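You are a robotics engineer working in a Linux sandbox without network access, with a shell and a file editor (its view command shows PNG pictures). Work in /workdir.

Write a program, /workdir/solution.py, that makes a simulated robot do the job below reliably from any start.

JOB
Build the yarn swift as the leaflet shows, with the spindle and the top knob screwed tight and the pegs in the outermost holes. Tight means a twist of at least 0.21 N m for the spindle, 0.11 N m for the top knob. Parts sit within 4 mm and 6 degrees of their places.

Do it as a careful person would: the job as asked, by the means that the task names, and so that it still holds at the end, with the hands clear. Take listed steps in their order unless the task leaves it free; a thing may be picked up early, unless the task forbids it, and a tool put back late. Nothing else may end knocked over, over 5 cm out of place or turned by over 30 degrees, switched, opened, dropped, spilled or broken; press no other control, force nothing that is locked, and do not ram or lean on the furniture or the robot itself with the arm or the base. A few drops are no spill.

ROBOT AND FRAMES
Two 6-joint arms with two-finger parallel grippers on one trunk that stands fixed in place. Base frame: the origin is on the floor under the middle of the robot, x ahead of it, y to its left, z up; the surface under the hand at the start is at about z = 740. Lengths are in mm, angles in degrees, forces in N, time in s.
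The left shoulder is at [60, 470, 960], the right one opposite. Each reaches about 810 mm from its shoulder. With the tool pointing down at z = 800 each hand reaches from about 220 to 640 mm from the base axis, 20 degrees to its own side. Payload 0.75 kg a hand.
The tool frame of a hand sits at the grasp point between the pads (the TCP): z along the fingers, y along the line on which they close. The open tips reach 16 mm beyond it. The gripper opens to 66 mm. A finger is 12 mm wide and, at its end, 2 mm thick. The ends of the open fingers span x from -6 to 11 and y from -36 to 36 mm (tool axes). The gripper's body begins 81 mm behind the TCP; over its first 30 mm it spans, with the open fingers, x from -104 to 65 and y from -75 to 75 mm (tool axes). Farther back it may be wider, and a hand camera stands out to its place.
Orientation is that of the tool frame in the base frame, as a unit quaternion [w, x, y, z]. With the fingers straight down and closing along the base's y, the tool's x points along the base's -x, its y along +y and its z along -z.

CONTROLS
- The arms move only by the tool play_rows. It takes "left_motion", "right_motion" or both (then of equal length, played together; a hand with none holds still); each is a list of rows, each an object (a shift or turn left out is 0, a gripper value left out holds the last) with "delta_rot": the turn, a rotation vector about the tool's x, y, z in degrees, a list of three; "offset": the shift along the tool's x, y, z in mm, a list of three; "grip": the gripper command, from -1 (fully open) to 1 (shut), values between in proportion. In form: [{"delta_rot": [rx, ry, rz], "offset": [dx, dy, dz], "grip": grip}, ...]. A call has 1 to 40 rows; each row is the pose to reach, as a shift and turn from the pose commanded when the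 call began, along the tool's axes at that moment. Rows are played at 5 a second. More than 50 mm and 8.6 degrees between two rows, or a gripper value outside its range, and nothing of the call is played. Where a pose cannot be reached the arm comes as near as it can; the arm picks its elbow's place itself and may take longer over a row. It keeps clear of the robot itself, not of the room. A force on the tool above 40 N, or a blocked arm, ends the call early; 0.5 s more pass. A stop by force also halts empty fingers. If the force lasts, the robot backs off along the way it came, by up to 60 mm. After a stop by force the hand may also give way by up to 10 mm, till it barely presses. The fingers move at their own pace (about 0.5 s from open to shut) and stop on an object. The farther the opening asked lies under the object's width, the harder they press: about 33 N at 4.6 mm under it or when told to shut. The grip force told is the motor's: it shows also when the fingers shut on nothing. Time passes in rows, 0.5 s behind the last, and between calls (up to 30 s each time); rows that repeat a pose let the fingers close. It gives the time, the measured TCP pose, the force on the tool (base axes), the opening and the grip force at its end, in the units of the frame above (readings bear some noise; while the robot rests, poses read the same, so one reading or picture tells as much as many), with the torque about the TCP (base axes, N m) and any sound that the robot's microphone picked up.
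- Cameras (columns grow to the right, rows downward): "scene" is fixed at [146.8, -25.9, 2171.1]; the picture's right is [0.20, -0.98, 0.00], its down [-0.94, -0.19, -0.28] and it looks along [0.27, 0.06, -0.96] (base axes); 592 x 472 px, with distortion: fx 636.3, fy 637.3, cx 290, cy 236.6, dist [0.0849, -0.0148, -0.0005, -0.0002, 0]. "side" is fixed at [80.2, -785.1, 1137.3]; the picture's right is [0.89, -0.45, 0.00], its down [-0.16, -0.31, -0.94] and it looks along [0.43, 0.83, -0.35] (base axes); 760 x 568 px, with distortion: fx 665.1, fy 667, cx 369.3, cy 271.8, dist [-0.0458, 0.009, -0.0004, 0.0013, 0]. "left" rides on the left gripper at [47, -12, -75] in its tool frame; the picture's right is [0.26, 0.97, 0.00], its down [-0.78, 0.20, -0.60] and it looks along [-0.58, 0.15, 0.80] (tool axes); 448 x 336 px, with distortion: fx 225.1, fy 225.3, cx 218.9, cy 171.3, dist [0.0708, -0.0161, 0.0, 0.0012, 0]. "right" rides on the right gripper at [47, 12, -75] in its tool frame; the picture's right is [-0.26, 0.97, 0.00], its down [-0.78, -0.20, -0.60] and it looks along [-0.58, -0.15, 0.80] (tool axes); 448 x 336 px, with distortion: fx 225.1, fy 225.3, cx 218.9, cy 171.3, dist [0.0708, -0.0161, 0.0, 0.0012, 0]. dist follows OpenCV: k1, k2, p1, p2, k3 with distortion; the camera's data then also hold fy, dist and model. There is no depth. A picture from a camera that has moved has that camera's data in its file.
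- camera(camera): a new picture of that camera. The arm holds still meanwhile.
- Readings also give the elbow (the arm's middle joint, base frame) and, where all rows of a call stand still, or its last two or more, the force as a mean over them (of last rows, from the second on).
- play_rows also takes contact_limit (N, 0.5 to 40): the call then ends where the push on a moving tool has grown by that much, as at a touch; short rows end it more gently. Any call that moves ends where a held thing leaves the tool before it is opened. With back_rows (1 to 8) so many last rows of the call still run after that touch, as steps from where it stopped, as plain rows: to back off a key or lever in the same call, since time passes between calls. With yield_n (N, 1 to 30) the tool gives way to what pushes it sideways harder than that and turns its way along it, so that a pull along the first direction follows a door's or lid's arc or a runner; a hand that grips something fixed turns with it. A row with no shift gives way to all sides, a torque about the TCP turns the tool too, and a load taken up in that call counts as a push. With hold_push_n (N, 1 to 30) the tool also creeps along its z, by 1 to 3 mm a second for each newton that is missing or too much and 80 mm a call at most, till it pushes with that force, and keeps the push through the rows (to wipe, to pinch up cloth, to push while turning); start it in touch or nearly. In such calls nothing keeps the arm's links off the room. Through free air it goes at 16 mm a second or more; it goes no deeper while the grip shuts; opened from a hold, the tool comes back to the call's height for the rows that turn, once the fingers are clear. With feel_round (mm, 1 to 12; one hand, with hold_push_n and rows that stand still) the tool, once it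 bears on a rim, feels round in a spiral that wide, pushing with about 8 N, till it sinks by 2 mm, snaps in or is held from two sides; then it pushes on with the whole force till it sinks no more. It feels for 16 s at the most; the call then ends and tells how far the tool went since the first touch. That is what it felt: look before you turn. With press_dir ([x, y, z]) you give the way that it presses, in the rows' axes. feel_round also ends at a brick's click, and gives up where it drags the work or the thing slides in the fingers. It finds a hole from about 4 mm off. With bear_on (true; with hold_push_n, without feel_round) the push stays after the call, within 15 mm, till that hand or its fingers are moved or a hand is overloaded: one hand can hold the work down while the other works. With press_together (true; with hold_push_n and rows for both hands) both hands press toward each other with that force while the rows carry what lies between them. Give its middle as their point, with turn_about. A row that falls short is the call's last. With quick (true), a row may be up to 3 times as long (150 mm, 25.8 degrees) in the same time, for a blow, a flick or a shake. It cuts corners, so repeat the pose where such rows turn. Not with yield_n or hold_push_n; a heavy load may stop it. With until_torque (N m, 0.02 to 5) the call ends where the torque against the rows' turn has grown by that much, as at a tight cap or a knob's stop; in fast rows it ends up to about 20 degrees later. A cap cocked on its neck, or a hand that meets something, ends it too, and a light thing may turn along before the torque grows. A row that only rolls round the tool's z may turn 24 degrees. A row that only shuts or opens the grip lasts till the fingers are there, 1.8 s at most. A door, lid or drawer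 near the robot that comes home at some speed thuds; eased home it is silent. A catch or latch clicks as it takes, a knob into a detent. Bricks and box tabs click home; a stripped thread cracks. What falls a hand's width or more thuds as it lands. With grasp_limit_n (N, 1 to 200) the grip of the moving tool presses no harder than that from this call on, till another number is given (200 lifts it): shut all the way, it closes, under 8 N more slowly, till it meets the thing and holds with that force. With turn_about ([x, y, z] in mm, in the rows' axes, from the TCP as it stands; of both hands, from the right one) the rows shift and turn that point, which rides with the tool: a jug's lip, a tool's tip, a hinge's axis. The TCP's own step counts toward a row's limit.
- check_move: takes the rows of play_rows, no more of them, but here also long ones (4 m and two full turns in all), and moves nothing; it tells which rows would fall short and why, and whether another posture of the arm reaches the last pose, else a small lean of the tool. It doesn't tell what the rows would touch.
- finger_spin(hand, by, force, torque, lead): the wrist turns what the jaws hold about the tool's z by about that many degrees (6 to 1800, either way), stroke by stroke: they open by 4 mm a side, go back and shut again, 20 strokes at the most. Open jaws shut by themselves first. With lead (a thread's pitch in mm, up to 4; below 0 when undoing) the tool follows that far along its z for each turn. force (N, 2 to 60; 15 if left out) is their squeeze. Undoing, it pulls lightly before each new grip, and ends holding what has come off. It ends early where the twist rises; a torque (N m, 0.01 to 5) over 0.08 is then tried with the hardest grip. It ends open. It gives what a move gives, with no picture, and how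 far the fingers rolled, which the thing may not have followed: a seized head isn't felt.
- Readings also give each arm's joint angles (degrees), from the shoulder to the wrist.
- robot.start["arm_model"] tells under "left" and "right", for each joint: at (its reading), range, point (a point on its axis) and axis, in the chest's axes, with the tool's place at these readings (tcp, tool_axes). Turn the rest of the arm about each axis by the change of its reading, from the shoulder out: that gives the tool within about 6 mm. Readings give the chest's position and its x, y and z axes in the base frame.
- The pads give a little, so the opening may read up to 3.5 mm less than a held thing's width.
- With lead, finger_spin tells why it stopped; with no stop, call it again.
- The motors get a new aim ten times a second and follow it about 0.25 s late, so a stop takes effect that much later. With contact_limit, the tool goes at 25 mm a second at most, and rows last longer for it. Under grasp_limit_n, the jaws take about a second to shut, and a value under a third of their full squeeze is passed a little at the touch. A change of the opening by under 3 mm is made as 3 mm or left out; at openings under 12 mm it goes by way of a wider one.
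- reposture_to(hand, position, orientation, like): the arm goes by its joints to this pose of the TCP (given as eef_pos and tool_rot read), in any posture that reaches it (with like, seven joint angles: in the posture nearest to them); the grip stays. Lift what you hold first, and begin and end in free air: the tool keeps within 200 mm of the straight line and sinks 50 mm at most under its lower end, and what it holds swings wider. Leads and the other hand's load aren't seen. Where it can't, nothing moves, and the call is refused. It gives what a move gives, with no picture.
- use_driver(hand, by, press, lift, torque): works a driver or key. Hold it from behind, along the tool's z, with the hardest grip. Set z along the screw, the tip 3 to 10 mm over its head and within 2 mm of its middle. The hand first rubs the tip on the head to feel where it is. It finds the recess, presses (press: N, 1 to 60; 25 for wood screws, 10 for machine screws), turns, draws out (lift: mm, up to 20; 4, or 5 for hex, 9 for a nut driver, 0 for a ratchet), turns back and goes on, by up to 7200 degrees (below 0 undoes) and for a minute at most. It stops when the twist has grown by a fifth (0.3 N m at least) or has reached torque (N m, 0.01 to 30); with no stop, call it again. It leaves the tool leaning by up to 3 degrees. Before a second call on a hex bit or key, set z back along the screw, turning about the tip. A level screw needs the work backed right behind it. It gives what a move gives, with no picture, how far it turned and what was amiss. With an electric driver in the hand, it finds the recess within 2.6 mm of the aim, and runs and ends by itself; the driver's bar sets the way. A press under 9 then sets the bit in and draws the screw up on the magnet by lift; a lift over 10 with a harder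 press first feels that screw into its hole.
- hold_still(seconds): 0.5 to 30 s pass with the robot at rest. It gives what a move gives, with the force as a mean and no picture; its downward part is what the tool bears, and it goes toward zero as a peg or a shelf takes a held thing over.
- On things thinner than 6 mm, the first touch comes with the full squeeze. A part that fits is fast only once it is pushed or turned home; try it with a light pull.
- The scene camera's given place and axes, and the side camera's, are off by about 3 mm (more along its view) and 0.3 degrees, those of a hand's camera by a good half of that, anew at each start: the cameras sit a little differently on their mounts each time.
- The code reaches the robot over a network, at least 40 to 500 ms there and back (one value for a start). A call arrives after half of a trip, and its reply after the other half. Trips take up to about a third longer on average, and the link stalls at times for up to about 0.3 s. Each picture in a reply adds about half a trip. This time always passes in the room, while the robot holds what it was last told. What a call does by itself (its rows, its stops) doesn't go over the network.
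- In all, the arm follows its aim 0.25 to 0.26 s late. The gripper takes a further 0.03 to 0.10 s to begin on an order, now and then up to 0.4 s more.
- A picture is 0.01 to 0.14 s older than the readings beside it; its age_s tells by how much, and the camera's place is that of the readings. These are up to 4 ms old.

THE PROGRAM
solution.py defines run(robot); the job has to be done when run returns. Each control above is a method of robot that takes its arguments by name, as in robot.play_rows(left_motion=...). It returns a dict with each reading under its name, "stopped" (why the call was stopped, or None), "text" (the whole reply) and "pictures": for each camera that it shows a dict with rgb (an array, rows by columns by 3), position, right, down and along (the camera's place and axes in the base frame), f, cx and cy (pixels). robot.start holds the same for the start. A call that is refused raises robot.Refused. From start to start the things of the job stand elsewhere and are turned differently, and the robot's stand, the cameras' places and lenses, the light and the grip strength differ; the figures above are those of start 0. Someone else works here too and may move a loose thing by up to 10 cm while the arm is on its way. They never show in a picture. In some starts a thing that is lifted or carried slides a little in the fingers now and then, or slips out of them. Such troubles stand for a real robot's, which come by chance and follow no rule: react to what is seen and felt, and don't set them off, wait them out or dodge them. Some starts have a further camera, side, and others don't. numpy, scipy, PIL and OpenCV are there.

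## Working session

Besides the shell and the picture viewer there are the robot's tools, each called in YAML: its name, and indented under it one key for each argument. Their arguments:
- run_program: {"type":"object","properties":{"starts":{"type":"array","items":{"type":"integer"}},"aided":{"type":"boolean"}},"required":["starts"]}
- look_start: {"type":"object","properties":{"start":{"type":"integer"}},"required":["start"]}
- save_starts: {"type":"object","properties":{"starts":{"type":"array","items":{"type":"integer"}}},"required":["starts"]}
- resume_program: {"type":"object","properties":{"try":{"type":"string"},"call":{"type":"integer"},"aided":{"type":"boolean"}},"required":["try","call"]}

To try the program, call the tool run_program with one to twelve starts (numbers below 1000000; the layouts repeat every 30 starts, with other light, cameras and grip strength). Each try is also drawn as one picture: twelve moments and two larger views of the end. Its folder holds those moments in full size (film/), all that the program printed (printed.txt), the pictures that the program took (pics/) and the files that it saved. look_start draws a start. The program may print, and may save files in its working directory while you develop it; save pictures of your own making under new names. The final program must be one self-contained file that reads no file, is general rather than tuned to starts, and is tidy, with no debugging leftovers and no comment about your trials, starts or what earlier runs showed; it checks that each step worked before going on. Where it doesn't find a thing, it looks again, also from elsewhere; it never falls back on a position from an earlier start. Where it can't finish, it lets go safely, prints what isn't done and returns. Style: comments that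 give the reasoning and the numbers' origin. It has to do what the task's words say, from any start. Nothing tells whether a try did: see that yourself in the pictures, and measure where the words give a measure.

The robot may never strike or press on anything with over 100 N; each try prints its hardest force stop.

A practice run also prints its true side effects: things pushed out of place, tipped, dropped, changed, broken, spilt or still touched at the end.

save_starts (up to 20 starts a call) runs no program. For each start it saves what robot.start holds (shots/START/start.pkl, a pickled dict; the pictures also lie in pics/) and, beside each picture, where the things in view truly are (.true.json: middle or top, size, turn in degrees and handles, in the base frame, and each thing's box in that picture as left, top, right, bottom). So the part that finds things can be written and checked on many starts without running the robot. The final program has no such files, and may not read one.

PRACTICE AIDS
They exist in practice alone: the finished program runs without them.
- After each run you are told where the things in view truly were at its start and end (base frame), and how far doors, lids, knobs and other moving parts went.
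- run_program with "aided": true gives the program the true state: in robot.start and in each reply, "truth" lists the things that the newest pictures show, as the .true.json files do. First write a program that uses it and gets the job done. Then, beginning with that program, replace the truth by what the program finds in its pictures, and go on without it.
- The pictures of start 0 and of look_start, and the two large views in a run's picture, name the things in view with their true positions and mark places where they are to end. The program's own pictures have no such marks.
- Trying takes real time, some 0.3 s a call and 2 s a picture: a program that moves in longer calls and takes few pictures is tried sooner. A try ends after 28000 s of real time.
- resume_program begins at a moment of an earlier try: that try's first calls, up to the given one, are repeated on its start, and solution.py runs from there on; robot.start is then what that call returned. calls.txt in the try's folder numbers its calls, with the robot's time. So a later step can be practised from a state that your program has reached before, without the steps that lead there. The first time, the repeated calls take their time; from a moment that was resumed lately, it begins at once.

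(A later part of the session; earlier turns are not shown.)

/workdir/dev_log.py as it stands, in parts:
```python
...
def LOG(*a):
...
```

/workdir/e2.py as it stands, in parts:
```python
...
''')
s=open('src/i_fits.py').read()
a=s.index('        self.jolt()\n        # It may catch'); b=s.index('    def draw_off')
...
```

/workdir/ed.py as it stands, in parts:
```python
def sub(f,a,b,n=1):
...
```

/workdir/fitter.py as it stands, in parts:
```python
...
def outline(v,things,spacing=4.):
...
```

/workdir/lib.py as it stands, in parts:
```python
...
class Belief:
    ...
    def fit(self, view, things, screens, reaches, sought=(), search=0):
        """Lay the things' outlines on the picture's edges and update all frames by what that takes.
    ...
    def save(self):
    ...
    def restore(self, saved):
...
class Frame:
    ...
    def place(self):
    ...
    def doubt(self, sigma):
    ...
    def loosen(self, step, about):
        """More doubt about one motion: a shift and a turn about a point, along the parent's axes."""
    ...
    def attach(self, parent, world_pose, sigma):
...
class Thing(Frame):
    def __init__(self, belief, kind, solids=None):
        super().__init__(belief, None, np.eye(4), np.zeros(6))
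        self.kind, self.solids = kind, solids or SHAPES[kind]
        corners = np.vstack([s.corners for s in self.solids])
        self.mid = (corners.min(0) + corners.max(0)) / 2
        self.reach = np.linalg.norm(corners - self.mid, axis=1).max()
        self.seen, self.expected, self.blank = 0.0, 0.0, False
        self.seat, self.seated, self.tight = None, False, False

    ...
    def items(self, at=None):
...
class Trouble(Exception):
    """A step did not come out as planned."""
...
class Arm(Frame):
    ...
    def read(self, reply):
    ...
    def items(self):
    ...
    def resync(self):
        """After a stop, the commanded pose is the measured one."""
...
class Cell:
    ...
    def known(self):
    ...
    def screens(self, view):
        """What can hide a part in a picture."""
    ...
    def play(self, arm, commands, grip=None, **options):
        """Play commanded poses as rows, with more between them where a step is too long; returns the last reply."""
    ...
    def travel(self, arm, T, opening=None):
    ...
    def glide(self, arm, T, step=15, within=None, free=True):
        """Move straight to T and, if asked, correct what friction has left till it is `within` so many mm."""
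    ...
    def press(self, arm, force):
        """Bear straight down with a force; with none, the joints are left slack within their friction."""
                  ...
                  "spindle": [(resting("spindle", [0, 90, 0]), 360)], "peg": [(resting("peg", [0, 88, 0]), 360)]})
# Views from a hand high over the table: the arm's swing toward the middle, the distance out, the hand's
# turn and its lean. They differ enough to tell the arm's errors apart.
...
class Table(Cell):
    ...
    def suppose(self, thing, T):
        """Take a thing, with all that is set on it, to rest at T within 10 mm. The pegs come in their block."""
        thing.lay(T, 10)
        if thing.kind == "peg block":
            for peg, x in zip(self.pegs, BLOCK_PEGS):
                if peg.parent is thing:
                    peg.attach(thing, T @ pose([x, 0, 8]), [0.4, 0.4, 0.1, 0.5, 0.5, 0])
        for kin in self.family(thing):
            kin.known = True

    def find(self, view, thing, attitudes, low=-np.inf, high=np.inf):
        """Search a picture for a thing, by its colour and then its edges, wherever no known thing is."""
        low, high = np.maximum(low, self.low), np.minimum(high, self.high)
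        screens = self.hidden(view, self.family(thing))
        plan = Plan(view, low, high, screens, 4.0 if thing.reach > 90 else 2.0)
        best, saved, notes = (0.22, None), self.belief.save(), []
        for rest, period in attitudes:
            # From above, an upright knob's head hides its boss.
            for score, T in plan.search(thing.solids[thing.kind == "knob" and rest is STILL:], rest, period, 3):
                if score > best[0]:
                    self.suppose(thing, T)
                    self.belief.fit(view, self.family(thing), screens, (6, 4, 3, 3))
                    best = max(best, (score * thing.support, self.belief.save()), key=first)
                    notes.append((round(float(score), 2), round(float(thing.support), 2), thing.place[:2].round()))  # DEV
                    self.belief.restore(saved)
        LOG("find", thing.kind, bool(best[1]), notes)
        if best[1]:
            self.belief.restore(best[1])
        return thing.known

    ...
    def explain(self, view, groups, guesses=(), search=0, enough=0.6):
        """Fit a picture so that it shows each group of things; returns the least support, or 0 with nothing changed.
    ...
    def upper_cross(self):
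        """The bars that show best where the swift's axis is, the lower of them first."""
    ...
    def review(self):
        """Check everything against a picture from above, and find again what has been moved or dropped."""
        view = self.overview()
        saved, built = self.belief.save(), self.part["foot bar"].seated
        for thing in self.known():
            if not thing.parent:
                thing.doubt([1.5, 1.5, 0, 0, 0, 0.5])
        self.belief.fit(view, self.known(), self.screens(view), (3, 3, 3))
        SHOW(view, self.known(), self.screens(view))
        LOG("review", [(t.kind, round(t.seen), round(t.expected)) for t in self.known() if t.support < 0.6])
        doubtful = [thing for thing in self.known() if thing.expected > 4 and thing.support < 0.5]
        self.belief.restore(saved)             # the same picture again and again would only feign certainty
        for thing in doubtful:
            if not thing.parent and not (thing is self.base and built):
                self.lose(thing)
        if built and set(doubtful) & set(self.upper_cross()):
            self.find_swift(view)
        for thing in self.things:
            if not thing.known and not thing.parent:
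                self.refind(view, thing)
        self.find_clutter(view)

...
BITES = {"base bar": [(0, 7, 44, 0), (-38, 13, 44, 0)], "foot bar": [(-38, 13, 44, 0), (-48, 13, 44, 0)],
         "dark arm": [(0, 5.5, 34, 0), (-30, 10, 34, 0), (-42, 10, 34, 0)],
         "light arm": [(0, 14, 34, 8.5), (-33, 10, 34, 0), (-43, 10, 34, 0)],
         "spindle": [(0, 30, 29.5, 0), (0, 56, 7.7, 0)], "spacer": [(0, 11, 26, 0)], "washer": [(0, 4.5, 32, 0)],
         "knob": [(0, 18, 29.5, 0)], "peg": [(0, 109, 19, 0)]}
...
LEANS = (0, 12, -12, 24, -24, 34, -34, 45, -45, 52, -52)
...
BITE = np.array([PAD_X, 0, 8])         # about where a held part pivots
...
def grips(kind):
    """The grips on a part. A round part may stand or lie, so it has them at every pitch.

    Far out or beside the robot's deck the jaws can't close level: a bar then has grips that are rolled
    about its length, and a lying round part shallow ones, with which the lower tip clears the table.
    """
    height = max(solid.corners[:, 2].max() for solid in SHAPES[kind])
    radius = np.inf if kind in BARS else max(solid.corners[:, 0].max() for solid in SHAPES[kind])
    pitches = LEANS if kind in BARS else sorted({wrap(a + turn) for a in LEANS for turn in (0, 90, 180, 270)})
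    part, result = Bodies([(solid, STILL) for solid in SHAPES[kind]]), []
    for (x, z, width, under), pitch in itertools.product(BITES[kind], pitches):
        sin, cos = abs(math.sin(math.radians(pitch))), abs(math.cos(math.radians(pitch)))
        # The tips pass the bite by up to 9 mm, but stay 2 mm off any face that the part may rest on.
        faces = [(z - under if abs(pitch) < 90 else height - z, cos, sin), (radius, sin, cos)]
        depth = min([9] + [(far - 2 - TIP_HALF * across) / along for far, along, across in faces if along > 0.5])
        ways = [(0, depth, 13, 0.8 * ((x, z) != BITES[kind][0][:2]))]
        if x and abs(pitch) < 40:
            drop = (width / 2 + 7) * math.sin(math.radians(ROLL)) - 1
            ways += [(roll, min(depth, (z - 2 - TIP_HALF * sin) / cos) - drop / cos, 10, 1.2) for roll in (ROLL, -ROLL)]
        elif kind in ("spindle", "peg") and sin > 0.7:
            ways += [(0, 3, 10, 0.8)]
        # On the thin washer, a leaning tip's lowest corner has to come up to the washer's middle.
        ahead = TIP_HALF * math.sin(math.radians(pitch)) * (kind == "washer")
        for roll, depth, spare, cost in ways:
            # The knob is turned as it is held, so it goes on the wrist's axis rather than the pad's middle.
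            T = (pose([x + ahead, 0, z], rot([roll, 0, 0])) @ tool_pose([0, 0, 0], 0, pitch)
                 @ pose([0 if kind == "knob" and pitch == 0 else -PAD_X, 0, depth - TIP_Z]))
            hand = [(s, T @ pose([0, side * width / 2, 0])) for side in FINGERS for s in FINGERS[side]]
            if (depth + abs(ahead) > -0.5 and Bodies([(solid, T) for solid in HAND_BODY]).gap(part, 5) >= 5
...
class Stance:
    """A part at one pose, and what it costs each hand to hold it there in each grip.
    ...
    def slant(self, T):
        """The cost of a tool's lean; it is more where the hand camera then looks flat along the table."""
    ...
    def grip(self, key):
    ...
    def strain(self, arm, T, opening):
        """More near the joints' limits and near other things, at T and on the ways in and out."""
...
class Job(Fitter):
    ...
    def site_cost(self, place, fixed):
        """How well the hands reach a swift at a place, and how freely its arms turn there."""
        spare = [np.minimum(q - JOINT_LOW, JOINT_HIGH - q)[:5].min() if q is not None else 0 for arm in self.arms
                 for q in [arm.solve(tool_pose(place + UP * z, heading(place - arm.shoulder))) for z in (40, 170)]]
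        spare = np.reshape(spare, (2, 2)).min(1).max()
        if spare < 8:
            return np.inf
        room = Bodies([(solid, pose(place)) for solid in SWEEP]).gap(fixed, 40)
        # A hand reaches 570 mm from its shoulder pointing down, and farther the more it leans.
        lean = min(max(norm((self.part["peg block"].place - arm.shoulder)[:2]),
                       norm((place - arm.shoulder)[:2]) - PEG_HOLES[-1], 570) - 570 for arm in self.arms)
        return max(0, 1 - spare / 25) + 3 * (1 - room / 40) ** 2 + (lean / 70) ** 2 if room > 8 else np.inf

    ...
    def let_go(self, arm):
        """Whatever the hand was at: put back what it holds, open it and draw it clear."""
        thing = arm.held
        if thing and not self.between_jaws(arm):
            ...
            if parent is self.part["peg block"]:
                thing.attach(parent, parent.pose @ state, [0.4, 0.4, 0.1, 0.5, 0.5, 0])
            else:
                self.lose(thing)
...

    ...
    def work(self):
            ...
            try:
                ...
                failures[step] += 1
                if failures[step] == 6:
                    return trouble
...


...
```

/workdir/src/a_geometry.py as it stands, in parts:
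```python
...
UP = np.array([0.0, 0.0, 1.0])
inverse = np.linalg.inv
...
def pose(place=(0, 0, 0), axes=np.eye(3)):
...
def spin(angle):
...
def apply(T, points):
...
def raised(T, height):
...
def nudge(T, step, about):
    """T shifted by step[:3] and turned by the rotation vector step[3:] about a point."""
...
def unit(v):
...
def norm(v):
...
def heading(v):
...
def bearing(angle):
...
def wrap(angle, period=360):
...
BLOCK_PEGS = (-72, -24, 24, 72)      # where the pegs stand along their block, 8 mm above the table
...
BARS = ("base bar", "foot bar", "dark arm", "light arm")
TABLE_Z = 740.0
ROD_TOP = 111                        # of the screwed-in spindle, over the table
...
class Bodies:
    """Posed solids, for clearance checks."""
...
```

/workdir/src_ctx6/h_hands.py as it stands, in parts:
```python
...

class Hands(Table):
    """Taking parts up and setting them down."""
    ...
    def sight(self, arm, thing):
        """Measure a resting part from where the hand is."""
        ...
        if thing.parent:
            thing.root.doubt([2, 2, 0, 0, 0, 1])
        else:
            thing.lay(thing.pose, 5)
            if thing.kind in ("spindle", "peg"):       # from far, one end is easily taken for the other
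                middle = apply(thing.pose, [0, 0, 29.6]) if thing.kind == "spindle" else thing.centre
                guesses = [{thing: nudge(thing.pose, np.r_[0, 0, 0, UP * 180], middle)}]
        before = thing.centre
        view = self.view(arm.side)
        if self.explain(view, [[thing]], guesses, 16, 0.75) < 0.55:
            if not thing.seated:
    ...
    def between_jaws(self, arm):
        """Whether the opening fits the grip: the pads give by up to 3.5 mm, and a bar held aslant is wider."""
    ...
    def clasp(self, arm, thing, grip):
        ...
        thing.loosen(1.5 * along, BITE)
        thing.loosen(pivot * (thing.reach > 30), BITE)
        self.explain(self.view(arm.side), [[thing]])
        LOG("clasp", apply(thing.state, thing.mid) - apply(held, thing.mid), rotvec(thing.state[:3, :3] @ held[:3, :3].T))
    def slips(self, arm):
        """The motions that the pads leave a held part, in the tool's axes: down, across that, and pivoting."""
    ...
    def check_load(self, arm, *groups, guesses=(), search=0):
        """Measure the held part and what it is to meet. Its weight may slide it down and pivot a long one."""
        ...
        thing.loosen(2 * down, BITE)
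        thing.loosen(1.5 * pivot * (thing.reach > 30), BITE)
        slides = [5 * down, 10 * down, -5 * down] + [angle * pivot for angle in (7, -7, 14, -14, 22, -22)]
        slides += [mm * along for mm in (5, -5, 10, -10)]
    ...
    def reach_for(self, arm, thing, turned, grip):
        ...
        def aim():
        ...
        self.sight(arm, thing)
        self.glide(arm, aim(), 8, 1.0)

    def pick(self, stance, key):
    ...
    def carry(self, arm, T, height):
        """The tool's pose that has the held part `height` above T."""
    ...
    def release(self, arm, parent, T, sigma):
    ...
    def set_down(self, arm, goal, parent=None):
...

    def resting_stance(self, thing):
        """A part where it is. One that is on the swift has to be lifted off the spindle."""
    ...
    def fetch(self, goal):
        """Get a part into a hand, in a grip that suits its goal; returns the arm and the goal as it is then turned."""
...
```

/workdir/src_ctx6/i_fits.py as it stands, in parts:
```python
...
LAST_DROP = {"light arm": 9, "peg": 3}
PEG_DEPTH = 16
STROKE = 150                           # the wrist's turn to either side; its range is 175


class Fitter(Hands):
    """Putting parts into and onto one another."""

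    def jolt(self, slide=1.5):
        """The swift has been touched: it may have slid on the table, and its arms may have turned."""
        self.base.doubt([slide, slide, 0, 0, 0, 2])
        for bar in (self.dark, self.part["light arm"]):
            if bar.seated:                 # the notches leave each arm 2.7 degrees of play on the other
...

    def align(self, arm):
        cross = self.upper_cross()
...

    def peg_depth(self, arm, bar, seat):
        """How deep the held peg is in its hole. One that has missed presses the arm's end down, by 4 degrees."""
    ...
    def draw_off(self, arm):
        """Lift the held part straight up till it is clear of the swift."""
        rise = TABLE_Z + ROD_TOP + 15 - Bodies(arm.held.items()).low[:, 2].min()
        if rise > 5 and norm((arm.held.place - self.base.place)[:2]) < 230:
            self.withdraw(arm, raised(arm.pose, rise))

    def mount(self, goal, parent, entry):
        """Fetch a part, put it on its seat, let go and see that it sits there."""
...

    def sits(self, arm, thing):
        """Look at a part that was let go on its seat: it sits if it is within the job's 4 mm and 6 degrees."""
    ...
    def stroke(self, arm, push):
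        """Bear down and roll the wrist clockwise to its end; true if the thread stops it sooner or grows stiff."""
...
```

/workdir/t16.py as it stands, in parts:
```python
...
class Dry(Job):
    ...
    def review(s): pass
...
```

```bash
cd /workdir && cat src/d_arm.py; cat dev_log.py; cat build.py; cat dry.sh; cat t16.py
```

```text
# ---------------------------------------------------------------- arms

class Trouble(Exception):
    """A step did not come out as planned."""


JOINTS = [0, 1, 3, 4, 5, 6]           # of the seven readings; the third is a dummy
# Narrower than the joints' ranges: room for the lag, and away from the stretched elbow and straight wrist.
JOINT_LOW = np.array([-150, -80, 26, -130, 9, -165])
JOINT_HIGH = np.array([150, 68.7, 160, 130, 120, 165])
STIFFNESS = np.array([5, 5, 5, 1, 1, 0.18])       # N m a degree, from force readings against the lag
FULL_OPENING = 66.0
ROW_MM, ROW_DEGREES = 42, 7.6          # a little under the limits between two rows


def read_pose(reply, side):
    w, x, y, z = reply[side + "_tool_rot"]
    return pose(reply[side + "_eef_pos"], Rotation.from_quat([x, y, z, w]).as_matrix())


class Arm(Frame):
    """An arm as its readings and commands have it, and, as a frame, where its tool truly is.

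    The two differ by errors that the filter learns from the hand camera: six joint zeros (the tool is
    said to be 2 to 6 degrees off), the shoulder's place and tilt, two link lengths and three joints' sag.
    """
    ERRORS = [1.5, 0.7, 0.7, 3.5, 2.0, 3.5] + [3.0] * 3 + [0.15] * 2 + [1.0] * 2 + [0.1, 0.2, 0.4]

    def __init__(self, belief, start, side):
        super().__init__(belief, None, np.zeros(len(self.ERRORS)), self.ERRORS)
        model = start["arm_model"][side]
        points = np.array(model["point"]) + start["chest position"]
        self.side, self.shoulder, self.sense = side, points[1], round(model["axis"][0][2])
        upper = points[3] - points[1]
        self.lengths = norm(upper), norm(points[5] - points[3]), norm(np.subtract(model["tcp"], model["point"][5]))
        self.crank = math.degrees(math.atan2(upper @ np.cross(model["axis"][1], UP), upper[2])) - model["at"][1]
        self.read(start)
        self.command = read_pose(start, side)
        # A joint comes to rest short of its command by an offset (sag) and, against its way, by a dead
        # band (friction). These first values, from small steps to and fro, are refined after each move.
        self.lag = np.array([[0, -0.3, 0.1, -0.1, -0.2, 0], [0.28, 0.68, 0.42, 0.17, 0.15, 0.3]]).T
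        self.lag_cov = np.tile(np.diag([0.5 ** 2, 0.06 ** 2]), (6, 1, 1))
        # The tool trembles a little about the modelled pose; each picture has its own share of that.
        self.tool = Frame(belief, self, np.eye(4), np.zeros(6))
        self.mount = inverse(self.command) @ camera_pose(start["pictures"][side])
        self.camera = Frame(belief, self.tool, self.mount, [1.7] * 3 + [0.25] * 3)
        self.fingers = {s: Thing(belief, "finger", FINGERS[s]) for s in FINGERS}
        self.held = self.grip = self.origin = None
        self.parked, self.pictures = False, 1

    def read(self, reply):
        self.joints = np.array(reply[self.side + "_joint angles"])[JOINTS]
        self.opening = reply[self.side + "_grip_width"]

    def chain(self, q):
        """The tool's pose, and a point and the axis of each joint."""
        turn = rot(UP * self.sense * q[0])
        upper, fore = turn @ rot([0, q[1] + self.crank, 0]), turn @ rot([0, q[1] + q[2], 0])
        roll = fore @ rot(UP * self.sense * q[3])
        axes = roll @ rot([0, q[4], 0]) @ rot(UP * self.sense * q[5])
        elbow = self.shoulder + upper[:, 2] * self.lengths[0]
        wrist = elbow + fore[:, 2] * self.lengths[1]
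        return (pose(wrist + axes[:, 2] * self.lengths[2], axes),
                np.array([self.shoulder, self.shoulder, elbow, wrist, wrist, wrist]),
                np.array([UP * self.sense, turn[:, 1], turn[:, 1], fore[:, 2] * self.sense, roll[:, 1],
                          axes[:, 2] * self.sense]))

    def solve(self, T):
        """The joint angles of `chain` for a pose, elbow up, or None where it is out of reach."""
        upper, fore, hand = self.lengths
        wrist = T[:3, 3] - hand * T[:3, 2] - self.shoulder
        span = norm(wrist)
        if not 50 < span < upper + fore:
            return None
        slope = math.degrees(math.acos(wrist[2] / span))
        first, second = (math.degrees(math.acos((a * a + span * span - b * b) / (2 * a * span)))
                         for a, b in ((upper, fore), (fore, upper)))
        M = (rot(UP * heading(wrist)) @ rot([0, slope + second, 0])).T @ T[:3, :3]
        return np.array([self.sense * heading(wrist), slope - first - self.crank, first + second + self.crank,
                         self.sense * heading(M[:, 2]), tilt(M), self.sense * heading([-M[2, 0], M[2, 1]])])

    def truth(self, q):
        """The tool's true pose at joint readings q, and the twist that each of the arm's errors gives it."""
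        T, points, axes = self.chain(q + self.state[:6])
        hinges = turns(axes, points)
        # Sag goes with the moment (N m) of about 10 N at the hand, which is most of the load.
        moments = (np.cross(T[:3, 3] - 100 * T[:3, 2] - points, -UP / 100) * axes).sum(1)
        basis = np.hstack([hinges, shifts(np.eye(3)), turns(np.eye(3)[:2], self.shoulder),
                           shifts(unit(np.diff(points[1:4], axis=0))), (hinges * moments)[:, [1, 2, 4]]])
        return nudge(T, basis[:, 6:] @ self.state[6:], np.zeros(3)), basis

    @property
    def pose(self):
        return self.truth(self.joints)[0]

    def twists(self):
        result = np.zeros((6, len(self.belief.cov)))
        result[:, self.slot] = self.truth(self.joints)[1]
        return result

    def correct(self, step):
        self.state = self.state + step

    def reach(self, T, spare=-3.0):
        """The joint readings that truly put the tool at T, or None if that is not `spare` degrees within range."""
        aim = T
        for _ in range(2):
            q = self.solve(aim)
            if q is None:
                return None
            aim = aim @ inverse(self.truth(q - self.state[:6])[0]) @ T
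        q = self.solve(aim)
        if q is None:
            return None
        q = q - self.state[:6]
        return q if ((q > JOINT_LOW + spare) & (q < JOINT_HIGH - spare)).all() else None

    def pressing(self, q, force):
        """Joint readings past q by as much as makes the soft joints press straight down with a force."""
        T, points, axes = self.chain(q)
        return q + (np.cross(T[:3, 3] - points, -UP * force / 1000) * axes).sum(1) / STIFFNESS

    def lifted(self, q, height):
        """Joint readings like q with the tool as near to `height` as reach allows, and never lower."""
        T = self.chain(q)[0]
        wrist = T[:3, 3] - self.lengths[2] * T[:3, 2] - self.shoulder
        goal = wrist + UP * max(0, height - T[2, 3])
        longest = max(norm(wrist), sum(self.lengths[:2]) - 25)
        goal[:2] *= min(1, math.sqrt(longest ** 2 - goal[2] ** 2) / norm(goal[:2]))
        return np.clip(self.solve(pose(goal - wrist) @ T), JOINT_LOW, JOINT_HIGH)

    def rows(self, corners, pace):
        """Joint readings from corner to corner at a share of the rows' limits, easing in and out."""
        path = []
        for a, b in zip(corners, corners[1:]):
            poses = [self.chain(a + (b - a) * share)[0] for share in np.linspace(0, 1, 9)]
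            mm, degrees = 8 * np.max([apart(A, B) for A, B in zip(poses, poses[1:])], 0)
            count = math.ceil(max(mm / ROW_MM, degrees / ROW_DEGREES) / pace)
            if count:
                speed = np.minimum(np.minimum(np.arange(count + 2), np.arange(count + 2)[::-1]) + 1, 3)
                path += [a + (b - a) * share for share in np.cumsum(speed) / speed.sum()]
        return path or [corners[-1]]

    def load(self):
        return self.held.items(self.held.state) if self.held else []

    def finger_items(self, T, opening):
        return [(solid, T @ pose([0, side * opening / 2, 0])) for side in FINGERS for solid in FINGERS[side]]

    def hand_items(self, T, opening):
        return self.finger_items(T, opening) + [(solid, T) for solid in HAND_BODY]

    def link_items(self, q):
        _, points, axes = self.chain(q)
        return [(ARM_LINK, pose(a, np.c_[np.cross(axes[1], unit(b - a)), axes[1], unit(b - a)]))
                for a, b in zip(points[1:3], points[2:4])]

    def items(self):
        return self.hand_items(self.pose, self.opening) + self.link_items(self.joints)

    def commands(self, path):
        """Commanded poses for a path of joint readings, with the lag added, and each joint's last way."""
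        way, last, poses = np.zeros(6), self.joints, []
        for q in path:
            way, last = np.where(np.abs(q - last) > 0.03, np.sign(q - last), way), q
            poses.append(self.chain(q + self.lag[:, 0] + self.lag[:, 1] * way)[0])
        return poses, way

    def learn_lag(self, way, travel):
        """Refine each joint's lag from a free move; its offset drifts as the posture changes."""
        commanded = self.solve(self.command)
        if commanded is None or np.abs(commanded - self.joints).max() > 6:
            return self.resync()
        self.lag_cov[:, 0, 0] += 0.05 ** 2 + (0.008 * travel) ** 2
        for i in np.nonzero(way)[0]:
            row = np.array([1, way[i]])
            gain = self.lag_cov[i] @ row / (row @ self.lag_cov[i] @ row + 0.15 ** 2)
            self.lag[i] += gain * (commanded[i] - self.joints[i] - row @ self.lag[i])
            self.lag_cov[i] -= np.outer(gain, row @ self.lag_cov[i])
        self.lag[:, 1] = np.clip(self.lag[:, 1], 0.05, 1.5)

    def resync(self):
        """After a stop, the commanded pose is the measured one."""
        self.command = self.chain(self.joints)[0]
        self.lag_cov[:, 0, 0] += 0.5 ** 2


import pickle as _pickle, os as _os, time as _time, traceback as _tb
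np.set_printoptions(precision=2, suppress=True, linewidth=220)
_DEV = {"n": 0, "clock": 0, "dir": ".", "calls": 0}


def LOG(*a):
    with open(_DEV["dir"] + "/log.txt", "a") as f:
        print("[%d %.0f]" % (_DEV["calls"], _DEV["clock"]), *[round(x, 2) if isinstance(x, float) else x for x in a], file=f)


def SHOW(view, things, screens, scale=1.4):
    im = ((view.rgb[..., ::-1] / 255.) ** .75 * 255).astype(np.uint8)
    im = cv2.resize(im, None, fx=scale, fy=scale, interpolation=cv2.INTER_CUBIC)
    if things:
        o = Outline(view, things, screens)
        if len(o.owner):
            e, w = o.measure(view, 3)
            for p, r, w in zip(o.pixels, e, w):
                cv2.circle(im, tuple(np.round(((p + .5) * scale - .5) * 16).astype(int)), 12,
                           (0, 255, 0) if abs(r) < 1.3 and w > .3 else (0, 0, 255) if w > .3 else (255, 0, 255), -1, cv2.LINE_AA, 4)
    cv2.imwrite(_DEV["dir"] + "/fit%03d_%d.jpg" % (_DEV["calls"], _DEV["n"]), im)
    _DEV["n"] += 1


class Recorder:
    def __init__(self, robot):
        self._r, self.start, self.Refused = robot, robot.start, robot.Refused
        self._f = open("calls.pkl", "wb")
        _pickle.dump(robot.start, self._f)

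    def __getattr__(self, name):
        def f(**kw):
            r = getattr(self._r, name)(**kw)
            _DEV["calls"] += 1
            _DEV["n"] = 0
            _DEV["clock"] = r.get("clock", _DEV["clock"])
            _pickle.dump((name, kw, r), self._f)
            self._f.flush()
            if r.get("stopped"):
                LOG("STOPPED", name, r["stopped"])
            return r
        return f


def SAVE(c, name):
    r, c.robot = c.robot, None
    _pickle.dump(_flat(c), open(_DEV["dir"] + "/state_%s.pkl" % name, "wb"))
    c.robot = r
    LOG("SAVED", name, "after call", _DEV["calls"])


def _flat(c):
    import io

    class P(_pickle.Pickler):
        def persistent_id(self, o):
            if isinstance(o, type) and globals().get(o.__name__) is o:
                return o.__name__

        def reducer_override(self, o):
            if isinstance(o, Grip):
                return Grip, tuple(o)
            if not isinstance(o, type) and globals().get(type(o).__name__) is type(o) and type(o).__name__ != "Rotation":
                return object.__new__, (type(o),), o.__dict__
            return NotImplemented
    f = io.BytesIO()
    P(f).dump((_DEV["calls"], c.__dict__))
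    return f.getvalue()


def LOAD(robot, path, cls):
    import io

    class U(_pickle.Unpickler):
        def persistent_load(self, name):
            return globals()[name]
    c = object.__new__(cls)
    _DEV["calls"], d = U(io.BytesIO(_pickle.load(open(path, "rb")))).load()
    c.__dict__.update(d)
    c.robot = robot
    return c


_run = run


def run(robot):
    t = _time.process_time()
    try:
        _run(robot if type(robot).__name__ == "Replay" else Recorder(robot))
    except Exception:
        LOG(_tb.format_exc())
        print(_tb.format_exc()[-600:])
    LOG("cpu", _time.process_time() - t)
import glob,sys
def text(dev=()):
    return ''.join(open(f).read() for f in sorted(glob.glob('/workdir/src/[a-z]_*.py'))).rstrip()+'\n'+''.join('\n\n'+open('/workdir/'+d).read() for d in dev)
if __name__=='__main__':
    open('/workdir/solution.py','w').write(text(sys.argv[1:])); open('/workdir/lib.py','w').write(text(sys.argv[1:]))
export OMP_NUM_THREADS=1
python3 t16.py v/a.png $(seq 0 14) > off/a.txt 2>&1 &  python3 t16.py v/b.png $(seq 15 29) > off/b.txt 2>&1; wait; cat off/a.txt off/b.txt
"""Offline: play the plan with parts that teleport."""
from t15 import *
import sys,time
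class Dry(Job):
    def pick(s,stance,key):
        a=key[0]; t=stance.thing; s.log.append('%s:%s%d'%(t.kind,a.side[0],lean(stance.hold(key)[1]@stance.grip(key).tool))+"*"*bool(stance.grip(key).cost>0)+"!"*bool(stance.hold(key)[0]>2.5))
        a.held=t; t.seated=False
    def set_down(s,arm,goal,parent=None):
        t=arm.held; t.attach(None,goal,np.zeros(6)); arm.held=None; s.log[-1]+='>(%d,%d)'%tuple(goal[:2,3])
    def mount(s,goal,parent,entry):
        arm,T=s.fetch(goal); t=arm.held; arm.held=None; t.attach(parent,T,np.zeros(6)); t.seated=True
    def screw(s,t,seat,*a):
        t.state[2,3]=seat; t.tight=True
        arm=min(s.arms,key=lambda a:norm((t.place-a.shoulder)[:2]))
        for h in (0,100 if t.kind=='spindle' else 45): s.over_axis(arm,t,h,0)
    def reach_for(s,*a): raise StopIteration
    def swing(s,angle):
        try: Job.swing(s,angle)
        except StopIteration: pass
        s.dark.state=s.dark.state@spin(angle); s.log.append('swing%d'%angle)
    def review(s): pass
def dry(i):
    c=Dry(R(i)); view=View(c.robot.start['pictures']['scene'],c.cameras['scene']); c.measure_table(view)
    for p in c.pegs: p.parent=c.part['peg block']
    for k,T in truth(i):
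        t=next((t for t in c.things if t.kind==k and not t.known),None)
        if t and k!='peg': c.suppose(t,T)
    if not c.part['peg block'].known: c.find(view,c.part['peg block'],ATTITUDES['peg block'])
    if not c.part['spindle block'].known: c.suppose(c.part['spindle block'],pose([468,490,740]))
    c.find_leaflets(view); c.leaflets=[l for l in c.leaflets if l[1][0,3]>450]; c.find_clutter(view)
    for a in c.arms:
        o=np.sign(a.shoulder[1]); a.joints=a.solve(tool_pose(a.shoulder+[210,o*170,110],o*39))
    c.surveyed=c.sorted_out=True; c.log=[]; lib.SAVE=lambda *a:None
    return c
if __name__=='__main__':
    ims=[]
    for i in map(int,sys.argv[2:]):
        c=dry(i); t=time.time(); err=''
        try:
            while c.to_do(): c.advance()
        except Trouble as e: err='FAIL '+str(e)
        print(i,'%.0fs'%(time.time()-t),' '.join(c.log).replace(' bar','').replace(' arm',''),err,flush=True)
        ims.append(draw(c,c.reserved,str(i)+' '+err))
    sheet(ims,sys.argv[1])
```

```bash
cd /workdir && cp -r src src_ctx7 && cat ed.py && cat > e1.py <<'EOF'
from ed import sub
import re
s=open('src/i_fits.py').read()
a=s.index('    def align(self, arm):'); b=s.index('    def peg_depth(')
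s=s[:a]+'''    def align(self, arm, carrier):
        """Measure the held part and what it is to go on; a touch may have turned that, or slid it unseen along itself."""
        group, root = self.upper_cross() if carrier.root is self.base else [carrier], carrier.root
        slid = [{root: pose(mm * group[0].pose[:3, 0]) @ root.state} for mm in (8, -8, 16, -16) if len(group) == 1]
        self.check_load(arm, group, guesses=self.turned(group[0], 12, 4) + slid)

    def lower(self, arm, goal, height, step, free=False):
        """Move the held part to a height over its goal; returns how far from the goal it has come to rest."""
        self.glide(arm, self.carry(arm, goal, height), step, free=free)
        LOG("lower", height, self.miss(arm, goal))
        return self.miss(arm, goal)

    def hover(self, arm, carrier, seat, entry):
        """Bring the held part to 2 mm over its first touch, and anew while friction leaves it 0.8 mm or more aside."""
        self.travel(arm, self.carry(arm, carrier.pose @ seat, entry + 28))
        self.align(arm, carrier)
        for again in range(5):
            miss = self.lower(arm, carrier.pose @ seat, entry + 12, 8, True)
            if not again:
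                self.align(arm, carrier)
            # Only ever downward: a joint that reverses stands still within its friction for several mm.
            for over in (7, 4, 2):
                miss = self.lower(arm, carrier.pose @ seat, min(entry + over, miss[2] - 1), 2, True)
            if norm(miss[:2]) < 0.8:
                break
        return miss[2]

    def feel(self, arm, carrier, seat, inside):
        """Feel round for the way on, which drags the carrier along; returns the held part's height over its seat."""
        entered = self.miss(arm, carrier.pose @ seat)[2] < inside
        self.play(arm, [arm.command] * 3, hold_push_n=8, feel_round=4, press_dir=(-arm.pose[2, :3]).tolist())
        arm.resync()
        self.jolt(4, carrier.root)
        miss = self.miss(arm, carrier.pose @ seat)
        LOG("felt", miss)
        if miss[2] < inside and not entered:
            # The hand also sinks where the part has pivoted in the jaws instead of going in.
            view, saved = self.view(arm.side), self.belief.save()
            arm.held.loosen(3 * self.slips(arm)[2], BITE)
            entered = self.explain(view, [[arm.held]]) and self.miss(arm, carrier.pose @ seat)[2] < inside
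            self.belief.restore(saved)
        if not entered:
            raise Caught("the %s does not find its way in" % arm.held.kind)
        carrier.root.state = pose(miss * [1, 1, 0]) @ carrier.root.state
        return miss[2]

    def insert(self, arm, carrier, seat, entry, insist):
        """Lower the held part onto its seat, which it first touches from `entry` mm above.

        It may catch at that touch, and is then felt in only if the caller insists; or at the rod's shoulder,
        10 mm farther down. Each stage asks for 7 mm more, which presses a part that has caught with some 3 N.
        """
        thing, height = arm.held, self.hover(arm, carrier, seat, entry)
        end, inside = LAST_DROP.get(thing.kind, 0), entry - min(3, entry / 2)
        if thing.kind == "peg" and carrier.root is self.base:
            # A push on an arm's end would tip the swift, so a peg goes in freely or is lifted again.
            caught = any(self.lower(arm, carrier.pose @ seat, stage, 2)[2] > most for stage, most in ((entry - 7, inside), (0, 6)))
            self.jolt()
            if caught or self.peg_depth(arm, carrier, seat) < PEG_DEPTH / 2:
                raise Caught("the peg has caught on the rim of its hole")
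            return
        for stage in sorted({max(end - 3, entry - 7), max(end - 3, entry - 17), end - 3}, reverse=True):
            for feels_left in (2, 1, 0):
                if height > stage + 1.5:
                    height = self.lower(arm, carrier.pose @ seat, stage, 2 if stage > entry - 20 else 5)[2]
                if height < max(stage + 4, end + min(3, entry / 2)):
                    break
                if not feels_left or not (insist or height < inside):
                    self.jolt(1.5, carrier.root)
                    raise Caught("the %s does not go into its place" % thing.kind)
                height = self.feel(arm, carrier, seat, inside)

'''+s[b:]
a=s.index('    def mount(self'); b=s.index('    def sits(')
s=s[:a]+'''    def place(self, arm, carrier, seat, entry):
        """Put the held part on its seat, in several tries if need be, and let go of it."""
        thing, reviewed = arm.held, False
        offsets = PEG_OFFSETS if thing.kind == "peg" else (0,) * 4
        for tries, offset in enumerate(offsets, 1):
            aside = pose(offset * carrier.pose[:3, :3].T @ unit(np.cross(UP, arm.pose[:3, 1])))
            try:
                self.insert(arm, carrier, aside @ seat, entry, tries > 2)
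                break
            except Trouble as trouble:
                LOG("RETRY", trouble)
                caught = isinstance(trouble, Caught)
                if tries == len(offsets) or not self.between_jaws(arm) or (reviewed and not caught):
                    raise
                self.draw_off(arm)
                if not caught:                 # the carrier may have been moved farther than the hand camera follows
                    self.review()
                    reviewed = True
                    if not carrier.known or (carrier is self.base and not carrier.seated):
                        raise
        if thing.kind == "knob":               # it only perches on the rod till its thread has taken
            self.stroke(arm, 3)
        self.press(arm, 0)
        thing.seat = seat
        self.release(arm, carrier, carrier.pose @ seat, PEG_PLAY)

    def mount(self, goal, carrier, entry):
        """Fetch a part, put it on its seat and see that it sits there."""
        thing, before = goal.thing, carrier.pose
        arm, turned = self.fetch(goal)
        self.place(arm, carrier, inverse(before) @ raised(turned, -LAST_DROP.get(thing.kind, 0)), entry)
        if not self.sits(arm, thing):
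            raise Trouble("the %s does not sit in its place" % thing.kind)

    def put_back(self, arm):
        """A peg, which could roll off the table, goes into a free hole of its block if it can."""
        block = self.part["peg block"]
        taken = [round(peg.state[0, 3] / 24) * 24 for peg in self.pegs if peg.parent is block]
        for x in BLOCK_PEGS if arm.held.kind == "peg" else ():
            hole = None if x in taken else self.turned_to_suit(arm, block.pose @ pose([x, 0, 8]), arm.held.state)
            if hole is not None:
                with contextlib.suppress(Trouble):
                    return self.place(arm, block, inverse(block.pose) @ hole, 22)
        return super().put_back(arm)

'''+s[b:]
open('src/i_fits.py','w').write(s)
sub('i','''PEG_DEPTH = 16
''','''PEG_DEPTH = 16
# A held peg's tip is least well seen across the line on which the jaws close: its tries differ that way.
PEG_OFFSETS = (0, 0, 2, -2, 0, 4, -4, 1, -1)
''')
sub('i','''class Fitter(Hands):''','''class Caught(Trouble):
    """A part has come down on a rim beside its way in."""


class Fitter(Hands):''')
sub('i','''    def jolt(self, slide=1.5):
        """The swift has been touched: it may have slid on the table, and its arms may have turned."""
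        self.base.doubt([slide, slide, 0, 0, 0, 2])
''','''    def jolt(self, slide=1.5, root=None):
        """The swift, or another carrier, has been touched: it may have slid, and the arms may have turned."""
        (root or self.base).doubt([slide, slide, 0, 0, 0, 2])
''')
sub('i','''        """Lift the held part straight up till it is clear of the swift."""
        rise = TABLE_Z + ROD_TOP + 15 - Bodies(arm.held.items()).low[:, 2].min()
        if rise > 5 and norm((arm.held.place - self.base.place)[:2]) < 230:
''','''        """Lift the held part straight up till it is clear of the swift or the peg block."""
        rise = TABLE_Z + ROD_TOP + 15 - Bodies(arm.held.items()).low[:, 2].min()
        if rise > 5 and (arm.held.kind == "peg" or norm((arm.held.place - self.base.place)[:2]) < 230):
''')
# hands
s=open('src/h_hands.py').read()
a=s.index('    def set_down('); b=s.index('    def resting_stance(')
s=s[:a]+'''    def set_down(self, arm, goal, look=True):
        thing = arm.held
        self.travel(arm, self.carry(arm, goal, 40))
        if look:
            with contextlib.suppress(Trouble):     # seen or not, it is safest on the table
                self.check_load(arm)
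        self.glide(arm, self.carry(arm, goal, 6), 10, 1.5)
        self.glide(arm, self.carry(arm, goal, -2.5), 3, free=False)
        LOG("down", self.miss(arm, goal))
        self.release(arm, None, goal, [2, 2, 0.05, 0.02, 0.02, 1.5])
        self.sight(arm, thing)

    def turned_to_suit(self, arm, at, held):
        """The like of `at` to which the hand most easily brings its part, if that lies in it at `held`; or None."""
        stance = Stance(self, arm.held, at)
        tools = [(T @ inverse(held), T) for T in stance.copies]
        cost, T = min(((stance.slant(tool) + stance.strain(arm, tool, arm.opening + 9), T) for tool, T in tools), key=first)
        return T if cost < np.inf else None

    def put_back(self, arm):
        """Set the held part down on the table: where it came from or, if the hand no longer reaches there, elsewhere."""
        thing, (parent, state) = arm.held, arm.origin
        spots = [at for _, at in itertools.islice(self.spots(thing, arm.place, ()), 100)]
        on_end = [pose([*apply(at, thing.mid)[:2], TABLE_Z]) for at in spots if thing.kind == "peg"]
        # A part that has pivoted too far is set down as it was gripped: the table pivots it back.
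        for held, at in itertools.product((thing.state, inverse(arm.grip.tool)), [state] * (not parent) + spots + on_end):
            goal = self.turned_to_suit(arm, at, held)
            if goal is not None:
                thing.state = held
                return self.set_down(arm, goal, False)
        raise Trouble("there is nowhere to put the %s down" % thing.kind)

'''+s[b:]
open('src/h_hands.py','w').write(s)
sub('h','''            thing.root.doubt([2, 2, 0, 0, 0, 1])
        else:''','''            thing.root.doubt([2, 2, 0, 0, 0, 1])
            if thing.kind == "peg" and thing.touched:      # the play in the block's holes lets it lean by 5 degrees
                foot = apply(thing.state, UP * 11)
                leans = [np.r_[0, 0, 0, bearing(angle)] for angle in range(0, 360, 45)]
                upright = pose(foot - UP * 11) @ spin(heading(thing.state[:, 0]))
                guesses = [{thing: nudge(upright, 5 * way, foot)} for way in leans]
                for way in leans[0:3:2]:
                    thing.loosen(2 * way, foot)
        else:''')
sub('h','''        if self.explain(view, [[thing]], guesses, 16, 0.75) < 0.55:''','''        # The shadow of a black part, or another one, fits it nearly by half.
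        if self.explain(view, [[thing]], guesses, 16, 0.75) < (0.55 if thing.kind in ("spacer", "knob") else 0.4):''')
sub('h','''        self.glide(arm, aim(), 8, 1.0)
''','''        thing.touched = True
        self.glide(arm, aim(), 8, 1.0)
''')
sub('c','''        self.seat, self.seated, self.tight = None, False, False''','''        self.seat, self.seated, self.tight, self.touched = None, False, False, False''')
sub('h','''        thing.loosen(pivot * (thing.reach > 30), BITE)
''','''        thing.loosen(pivot * min(1, PIVOT.get(thing.kind, 1)), BITE)
''')
sub('h','''        thing.loosen(1.5 * pivot * (thing.reach > 30), BITE)
''','''        thing.loosen(pivot * PIVOT.get(thing.kind, 1.5), BITE)
''')
sub('h','''class Hands(Table):''','''# By how many degrees a part may pivot in the jaws from one picture to the next, where that is less than
# for a bar: a small one has no lever, and a peg hangs from its head.
PIVOT = {"washer": 0, "spacer": 0, "knob": 0, "peg": 0.5}


class Hands(Table):''')
# survey
sub('f','''                    peg.attach(thing, T @ pose([x, 0, 8]), [0.4, 0.4, 0.1, 0.5, 0.5, 0])''','''                    peg.attach(thing, T @ pose([x, 0, 8]), PEG_PLAY)''')
sub('j','''thing.attach(parent, parent.pose @ state, [0.4, 0.4, 0.1, 0.5, 0.5, 0])''','''thing.attach(parent, parent.pose @ state, PEG_PLAY)''')
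sub('f','''# Views from a hand high''','''PEG_PLAY = [0.4, 0.4, 0.1, 0.5, 0.5, 0]        # how well a peg's place in its hole is known
# Views from a hand high''')
sub('f','''        best, saved, notes = (0.22, None), self.belief.save(), []
''','''        best, saved, notes = (0.22, None), self.belief.save(), []
        # A fixed camera shows a thing in so few pixels that chance edges fit nearly half of its outline.
        least = 0.5 if view.camera in self.cameras.values() else 0.4
''')
sub('f','''best = max(best, (score * thing.support, self.belief.save()), key=first)''','''best = max(best, (score * thing.support * (thing.support > least), self.belief.save()), key=first)''')
sub('f','''        for thing in self.known():
            if not thing.parent:
                thing.doubt([1.5, 1.5, 0, 0, 0, 0.5])
        self.belief.fit(view, self.known(), self.screens(view), (3, 3, 3))
''','''        places = {thing: thing.centre for thing in self.known() if not thing.parent}
        for thing in places:
            thing.doubt([3, 3, 0, 0, 0, 1])
        self.belief.fit(view, self.known(), self.screens(view), (5, 3, 3))
''')
sub('f','''        doubtful = [thing for thing in self.known() if thing.expected > 4 and thing.support < 0.5]
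        self.belief.restore(saved)             # the same picture again and again would only feign certainty
''','''        doubtful = [t for t in self.known() if t.expected > 4 and (t.support < 0.5 or (t.kind in BARS and t.blank))]
        nudged = {t: t.state for t, place in places.items() if norm(t.centre - place) > 3 and t not in doubtful}
        LOG("nudged", [(t.kind, t.centre - places[t]) for t in nudged], "blank", [t.kind for t in doubtful if t.blank])
        self.belief.restore(saved)             # the same picture again and again would only feign certainty
        for thing, state in nudged.items():
            thing.state = state
            thing.doubt([2, 2, 0, 0, 0, 1])
''')
# grips
sub('g','''    pitches = LEANS if kind in BARS else sorted({wrap(a + turn) for a in LEANS for turn in (0, 90, 180, 270)})
''','''    pitches = LEANS if kind in BARS else sorted({wrap(a + turn) for a in LEANS for turn in (0, 90, 180, 270)})
    pitches = [*pitches, 19] if kind == "peg" else pitches
''')
sub('g','''        ways = [(0, depth, 13, 0.8 * ((x, z) != BITES[kind][0][:2]))]
''','''        # At these pitches the hand camera does not show a held peg's tip.
        blind = kind == "peg" and (pitch > 19 or -36 < pitch < -15)
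        ways = [(0, depth, 13, blind + 0.8 * ((x, z) != BITES[kind][0][:2]))]
''')
sub('g','''            ways += [(0, 3, 10, 0.8)]''','''            ways += [(0, 3, 10, blind + 0.8)]''')
sub('j','''(lean / 70) ** 2''','''(lean / 50) ** 2''')
sub('j','''failures[step] == 6''','''failures[step] == 10''')
EOF
python3 e1.py && python3 build.py dev_log.py && python3 -c "import lib" && sed -i 's/def set_down(s,arm,goal,parent=None)/def set_down(s,arm,goal,look=True)/' t16.py && cat t23.py && cat t15.py && cat t17.py t30.py
```

```text
def sub(f,a,b,n=1):
    f='/workdir/src/'+[x for x in __import__('os').listdir('/workdir/src') if x.startswith(f+'_')][0] if len(f)==1 else f
    s=open(f).read(); assert s.count(a)==n,(f,a,s.count(a)); open(f,'w').write(s.replace(a,b))
"""Regression over snapshots: outcome of explain by caller and kind."""
import replay,lib,numpy as np,sys,glob,collections,os,pickle
from multiprocessing import Pool
lib.SHOW=lambda *a:None
def one(f):
    logs=[]; lib.LOG=lambda *a: logs.append(a)
    job,view,groups,guesses,a,k=replay.snap(f)
    before=[g[0].state.copy() for g in groups]
    r=job.explain(view,groups,guesses,*a,**k)
    first=logs[0][1]
    return f,r,[(x[0],x[1],x[2],x[3]) for x in first],len(logs),[lib.apart(b,g[0].state) for b,g in zip(before,groups)]
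if __name__=='__main__':
    files=sorted(sum((glob.glob('snaps/'+p) for p in sys.argv[1:]),[]))
    with Pool(2) as p: res=p.map(one,files,4)
    by=collections.defaultdict(list)
    for f,r,first,n,d in res:
        for x in first: by[(os.path.basename(f).split('_')[1],x[0])].append((x[1]/max(8,x[2]),f.split('start')[1].split('/')[0]+':'+os.path.basename(f)[:4].lstrip('0')+('B' if x[3] and x[0] in lib.BARS else '')))
    for key,v in sorted(by.items()):
        v.sort(); print('%-6s %-9s n%3d med %.2f  low:'%(*key,len(v),v[len(v)//2][0]),' '.join('%.2f@%s'%x for x in v[:5] if x[0]<.62), ' '.join(x[1] for x in v if x[1][-1]=='B' and x[0]>=.62))
    print('failed',' '.join(f.split('start')[1].split('/')[0]+':'+os.path.basename(f)[:4].lstrip('0') for f,r,*_ in res if not r))
"""Offline: survey from the start picture (arms not parked), keep the table, leaflets, clutter; parts from truth."""
from devtools import *
import lib, os
lib._DEV['dir']='/workdir/off'; os.makedirs('off',exist_ok=True)
class R:
    Refused=RuntimeError
    def __init__(s,i): s.start=start(i)
def cell(i,cls=Table):
    c=cls(R(i)); view=View(c.robot.start['pictures']['scene'],c.cameras['scene'])
    c.measure_table(view)
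    for k,T in sorted(truth(i),key=lambda a:a[0]=='peg'):
        if k=='peg': continue
        t=next((t for t in c.things if t.kind==k and not t.known),None)
        if t: c.put(t,T,1)
    c.find_leaflets(view); c.find_clutter(view)
    for a in c.arms:
        o=np.sign(a.shoulder[1]); a.joints=a.solve(tool_pose(a.shoulder+[210,o*170,110],o*39))
    return c,view
COL={TABLE:(150,150,150),DARK:(30,50,120),LIGHT:(130,200,230),WHITE:(255,255,255),BLACK:(0,0,0),BLUE:(200,80,30),BRASS:(0,160,200),STEEL:(200,200,200),HOLE:(0,0,0),ROBOT:(60,60,60)}
def px(p): return np.round(np.c_[(750-p[:,1])*.28,(1000-p[:,0])*.28]).astype(np.int32)
def draw(c,extra=(),label=''):
    im=np.full((260,420,3),90,np.uint8)
    cv2.fillConvexPoly(im,px(np.array([c.low,[c.low[0],c.high[1]],c.high,[c.high[0],c.low[1]]])),(110,150,110))
    for s,T in c.standing():
        cv2.fillConvexPoly(im,cv2.convexHull(px(apply(T,s.corners))),COL[s.material])
    for s,T in extra:
        cv2.polylines(im,[cv2.convexHull(px(apply(T,s.corners)))],True,(0,0,255),1)
    for a in c.arms: cv2.circle(im,tuple(px(a.shoulder[None])[0]),int(570*.28),(0,255,255),1)
    cv2.putText(im,label,(3,14),0,.5,(0,255,255),1)
    return im
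def sheet(ims,path,cols=4):
    while len(ims)%cols: ims.append(ims[0]*0)
    cv2.imwrite(path,np.vstack([np.hstack(ims[i:i+cols]) for i in range(0,len(ims),cols)]))
if __name__=='__main__':
    ims=[]
    for i in range(30):
        c,v=cell(i); ims.append(draw(c,label=str(i)+' '+' '.join(t.kind for t in c.things if not t.known)))
    sheet(ims[:16],'v/a.png'); sheet(ims[16:],'v/b.png')
from t16 import *
def why(st):
    out=[]
    for a in st.cell.arms:
        best=(-99,)
        for k in st.bounds:
            if k[0] is not a: continue
            G=st.grip(k); g=G.tool
            for T in st.copies:
                if lean(T@g)>=MOST_LEAN: continue
                qs=[a.solve(x) for x in (T@g,raised(T@g,st.rise),backed(T@g,60))]
                if any(q is None for q in qs): continue
                sp=np.minimum(qs-JOINT_LOW,JOINT_HIGH-qs).min(0)
                room=min(st.cell.room(a,q,G.opening,[],st.obstacles,12,False) for q in qs)
                best=max(best,(round(float(min(sp.min(),room)),1),'j%d'%sp.argmin(),round(sp.min()),'room',round(room),'lean',round(lean(T@g))))
        out.append((a.side[0],round(norm((st.at[:3,3]-a.shoulder)[:2])),best))
    return out
for i in map(int,sys.argv[1:]):
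    c=dry(i)
    try:
        while c.to_do(): c.advance()
    except Trouble as e:
        t=c.to_do()[0][0]; st=c.resting_stance(t)
        print(i,t.kind,t.centre[:2].round(),round(heading(t.pose[:,2] if t.kind=='spindle' else t.pose[:,0])),'start',round(st.link(st)[0],1),why(st))
from t17 import *
for i in (11,26):
    c=dry(i)
    try:
        while c.to_do(): c.advance()
    except Trouble as e:
        t=c.to_do()[0][0]; st=c.resting_stance(t)
        cost,goal,carrier,entry=c.best_seat(t,np.inf)
        print(i,cost,goal and goal.at[:3,3],goal and heading(goal.at[:,0]),goal and st.link(goal),goal and goal.ease(), goal and goal.link(goal)[1][0].side)
        for n,(k,at) in enumerate(c.spots(t,(st.at[:3,3]+goal.at[:3,3])/2,())):
            s=Stance(c,t,at)
            if n<8: print(round(k,2),at[:2,3],round(heading(at[:,0])),goal.link(s)[0],st.link(s)[0])
        print(n)
```

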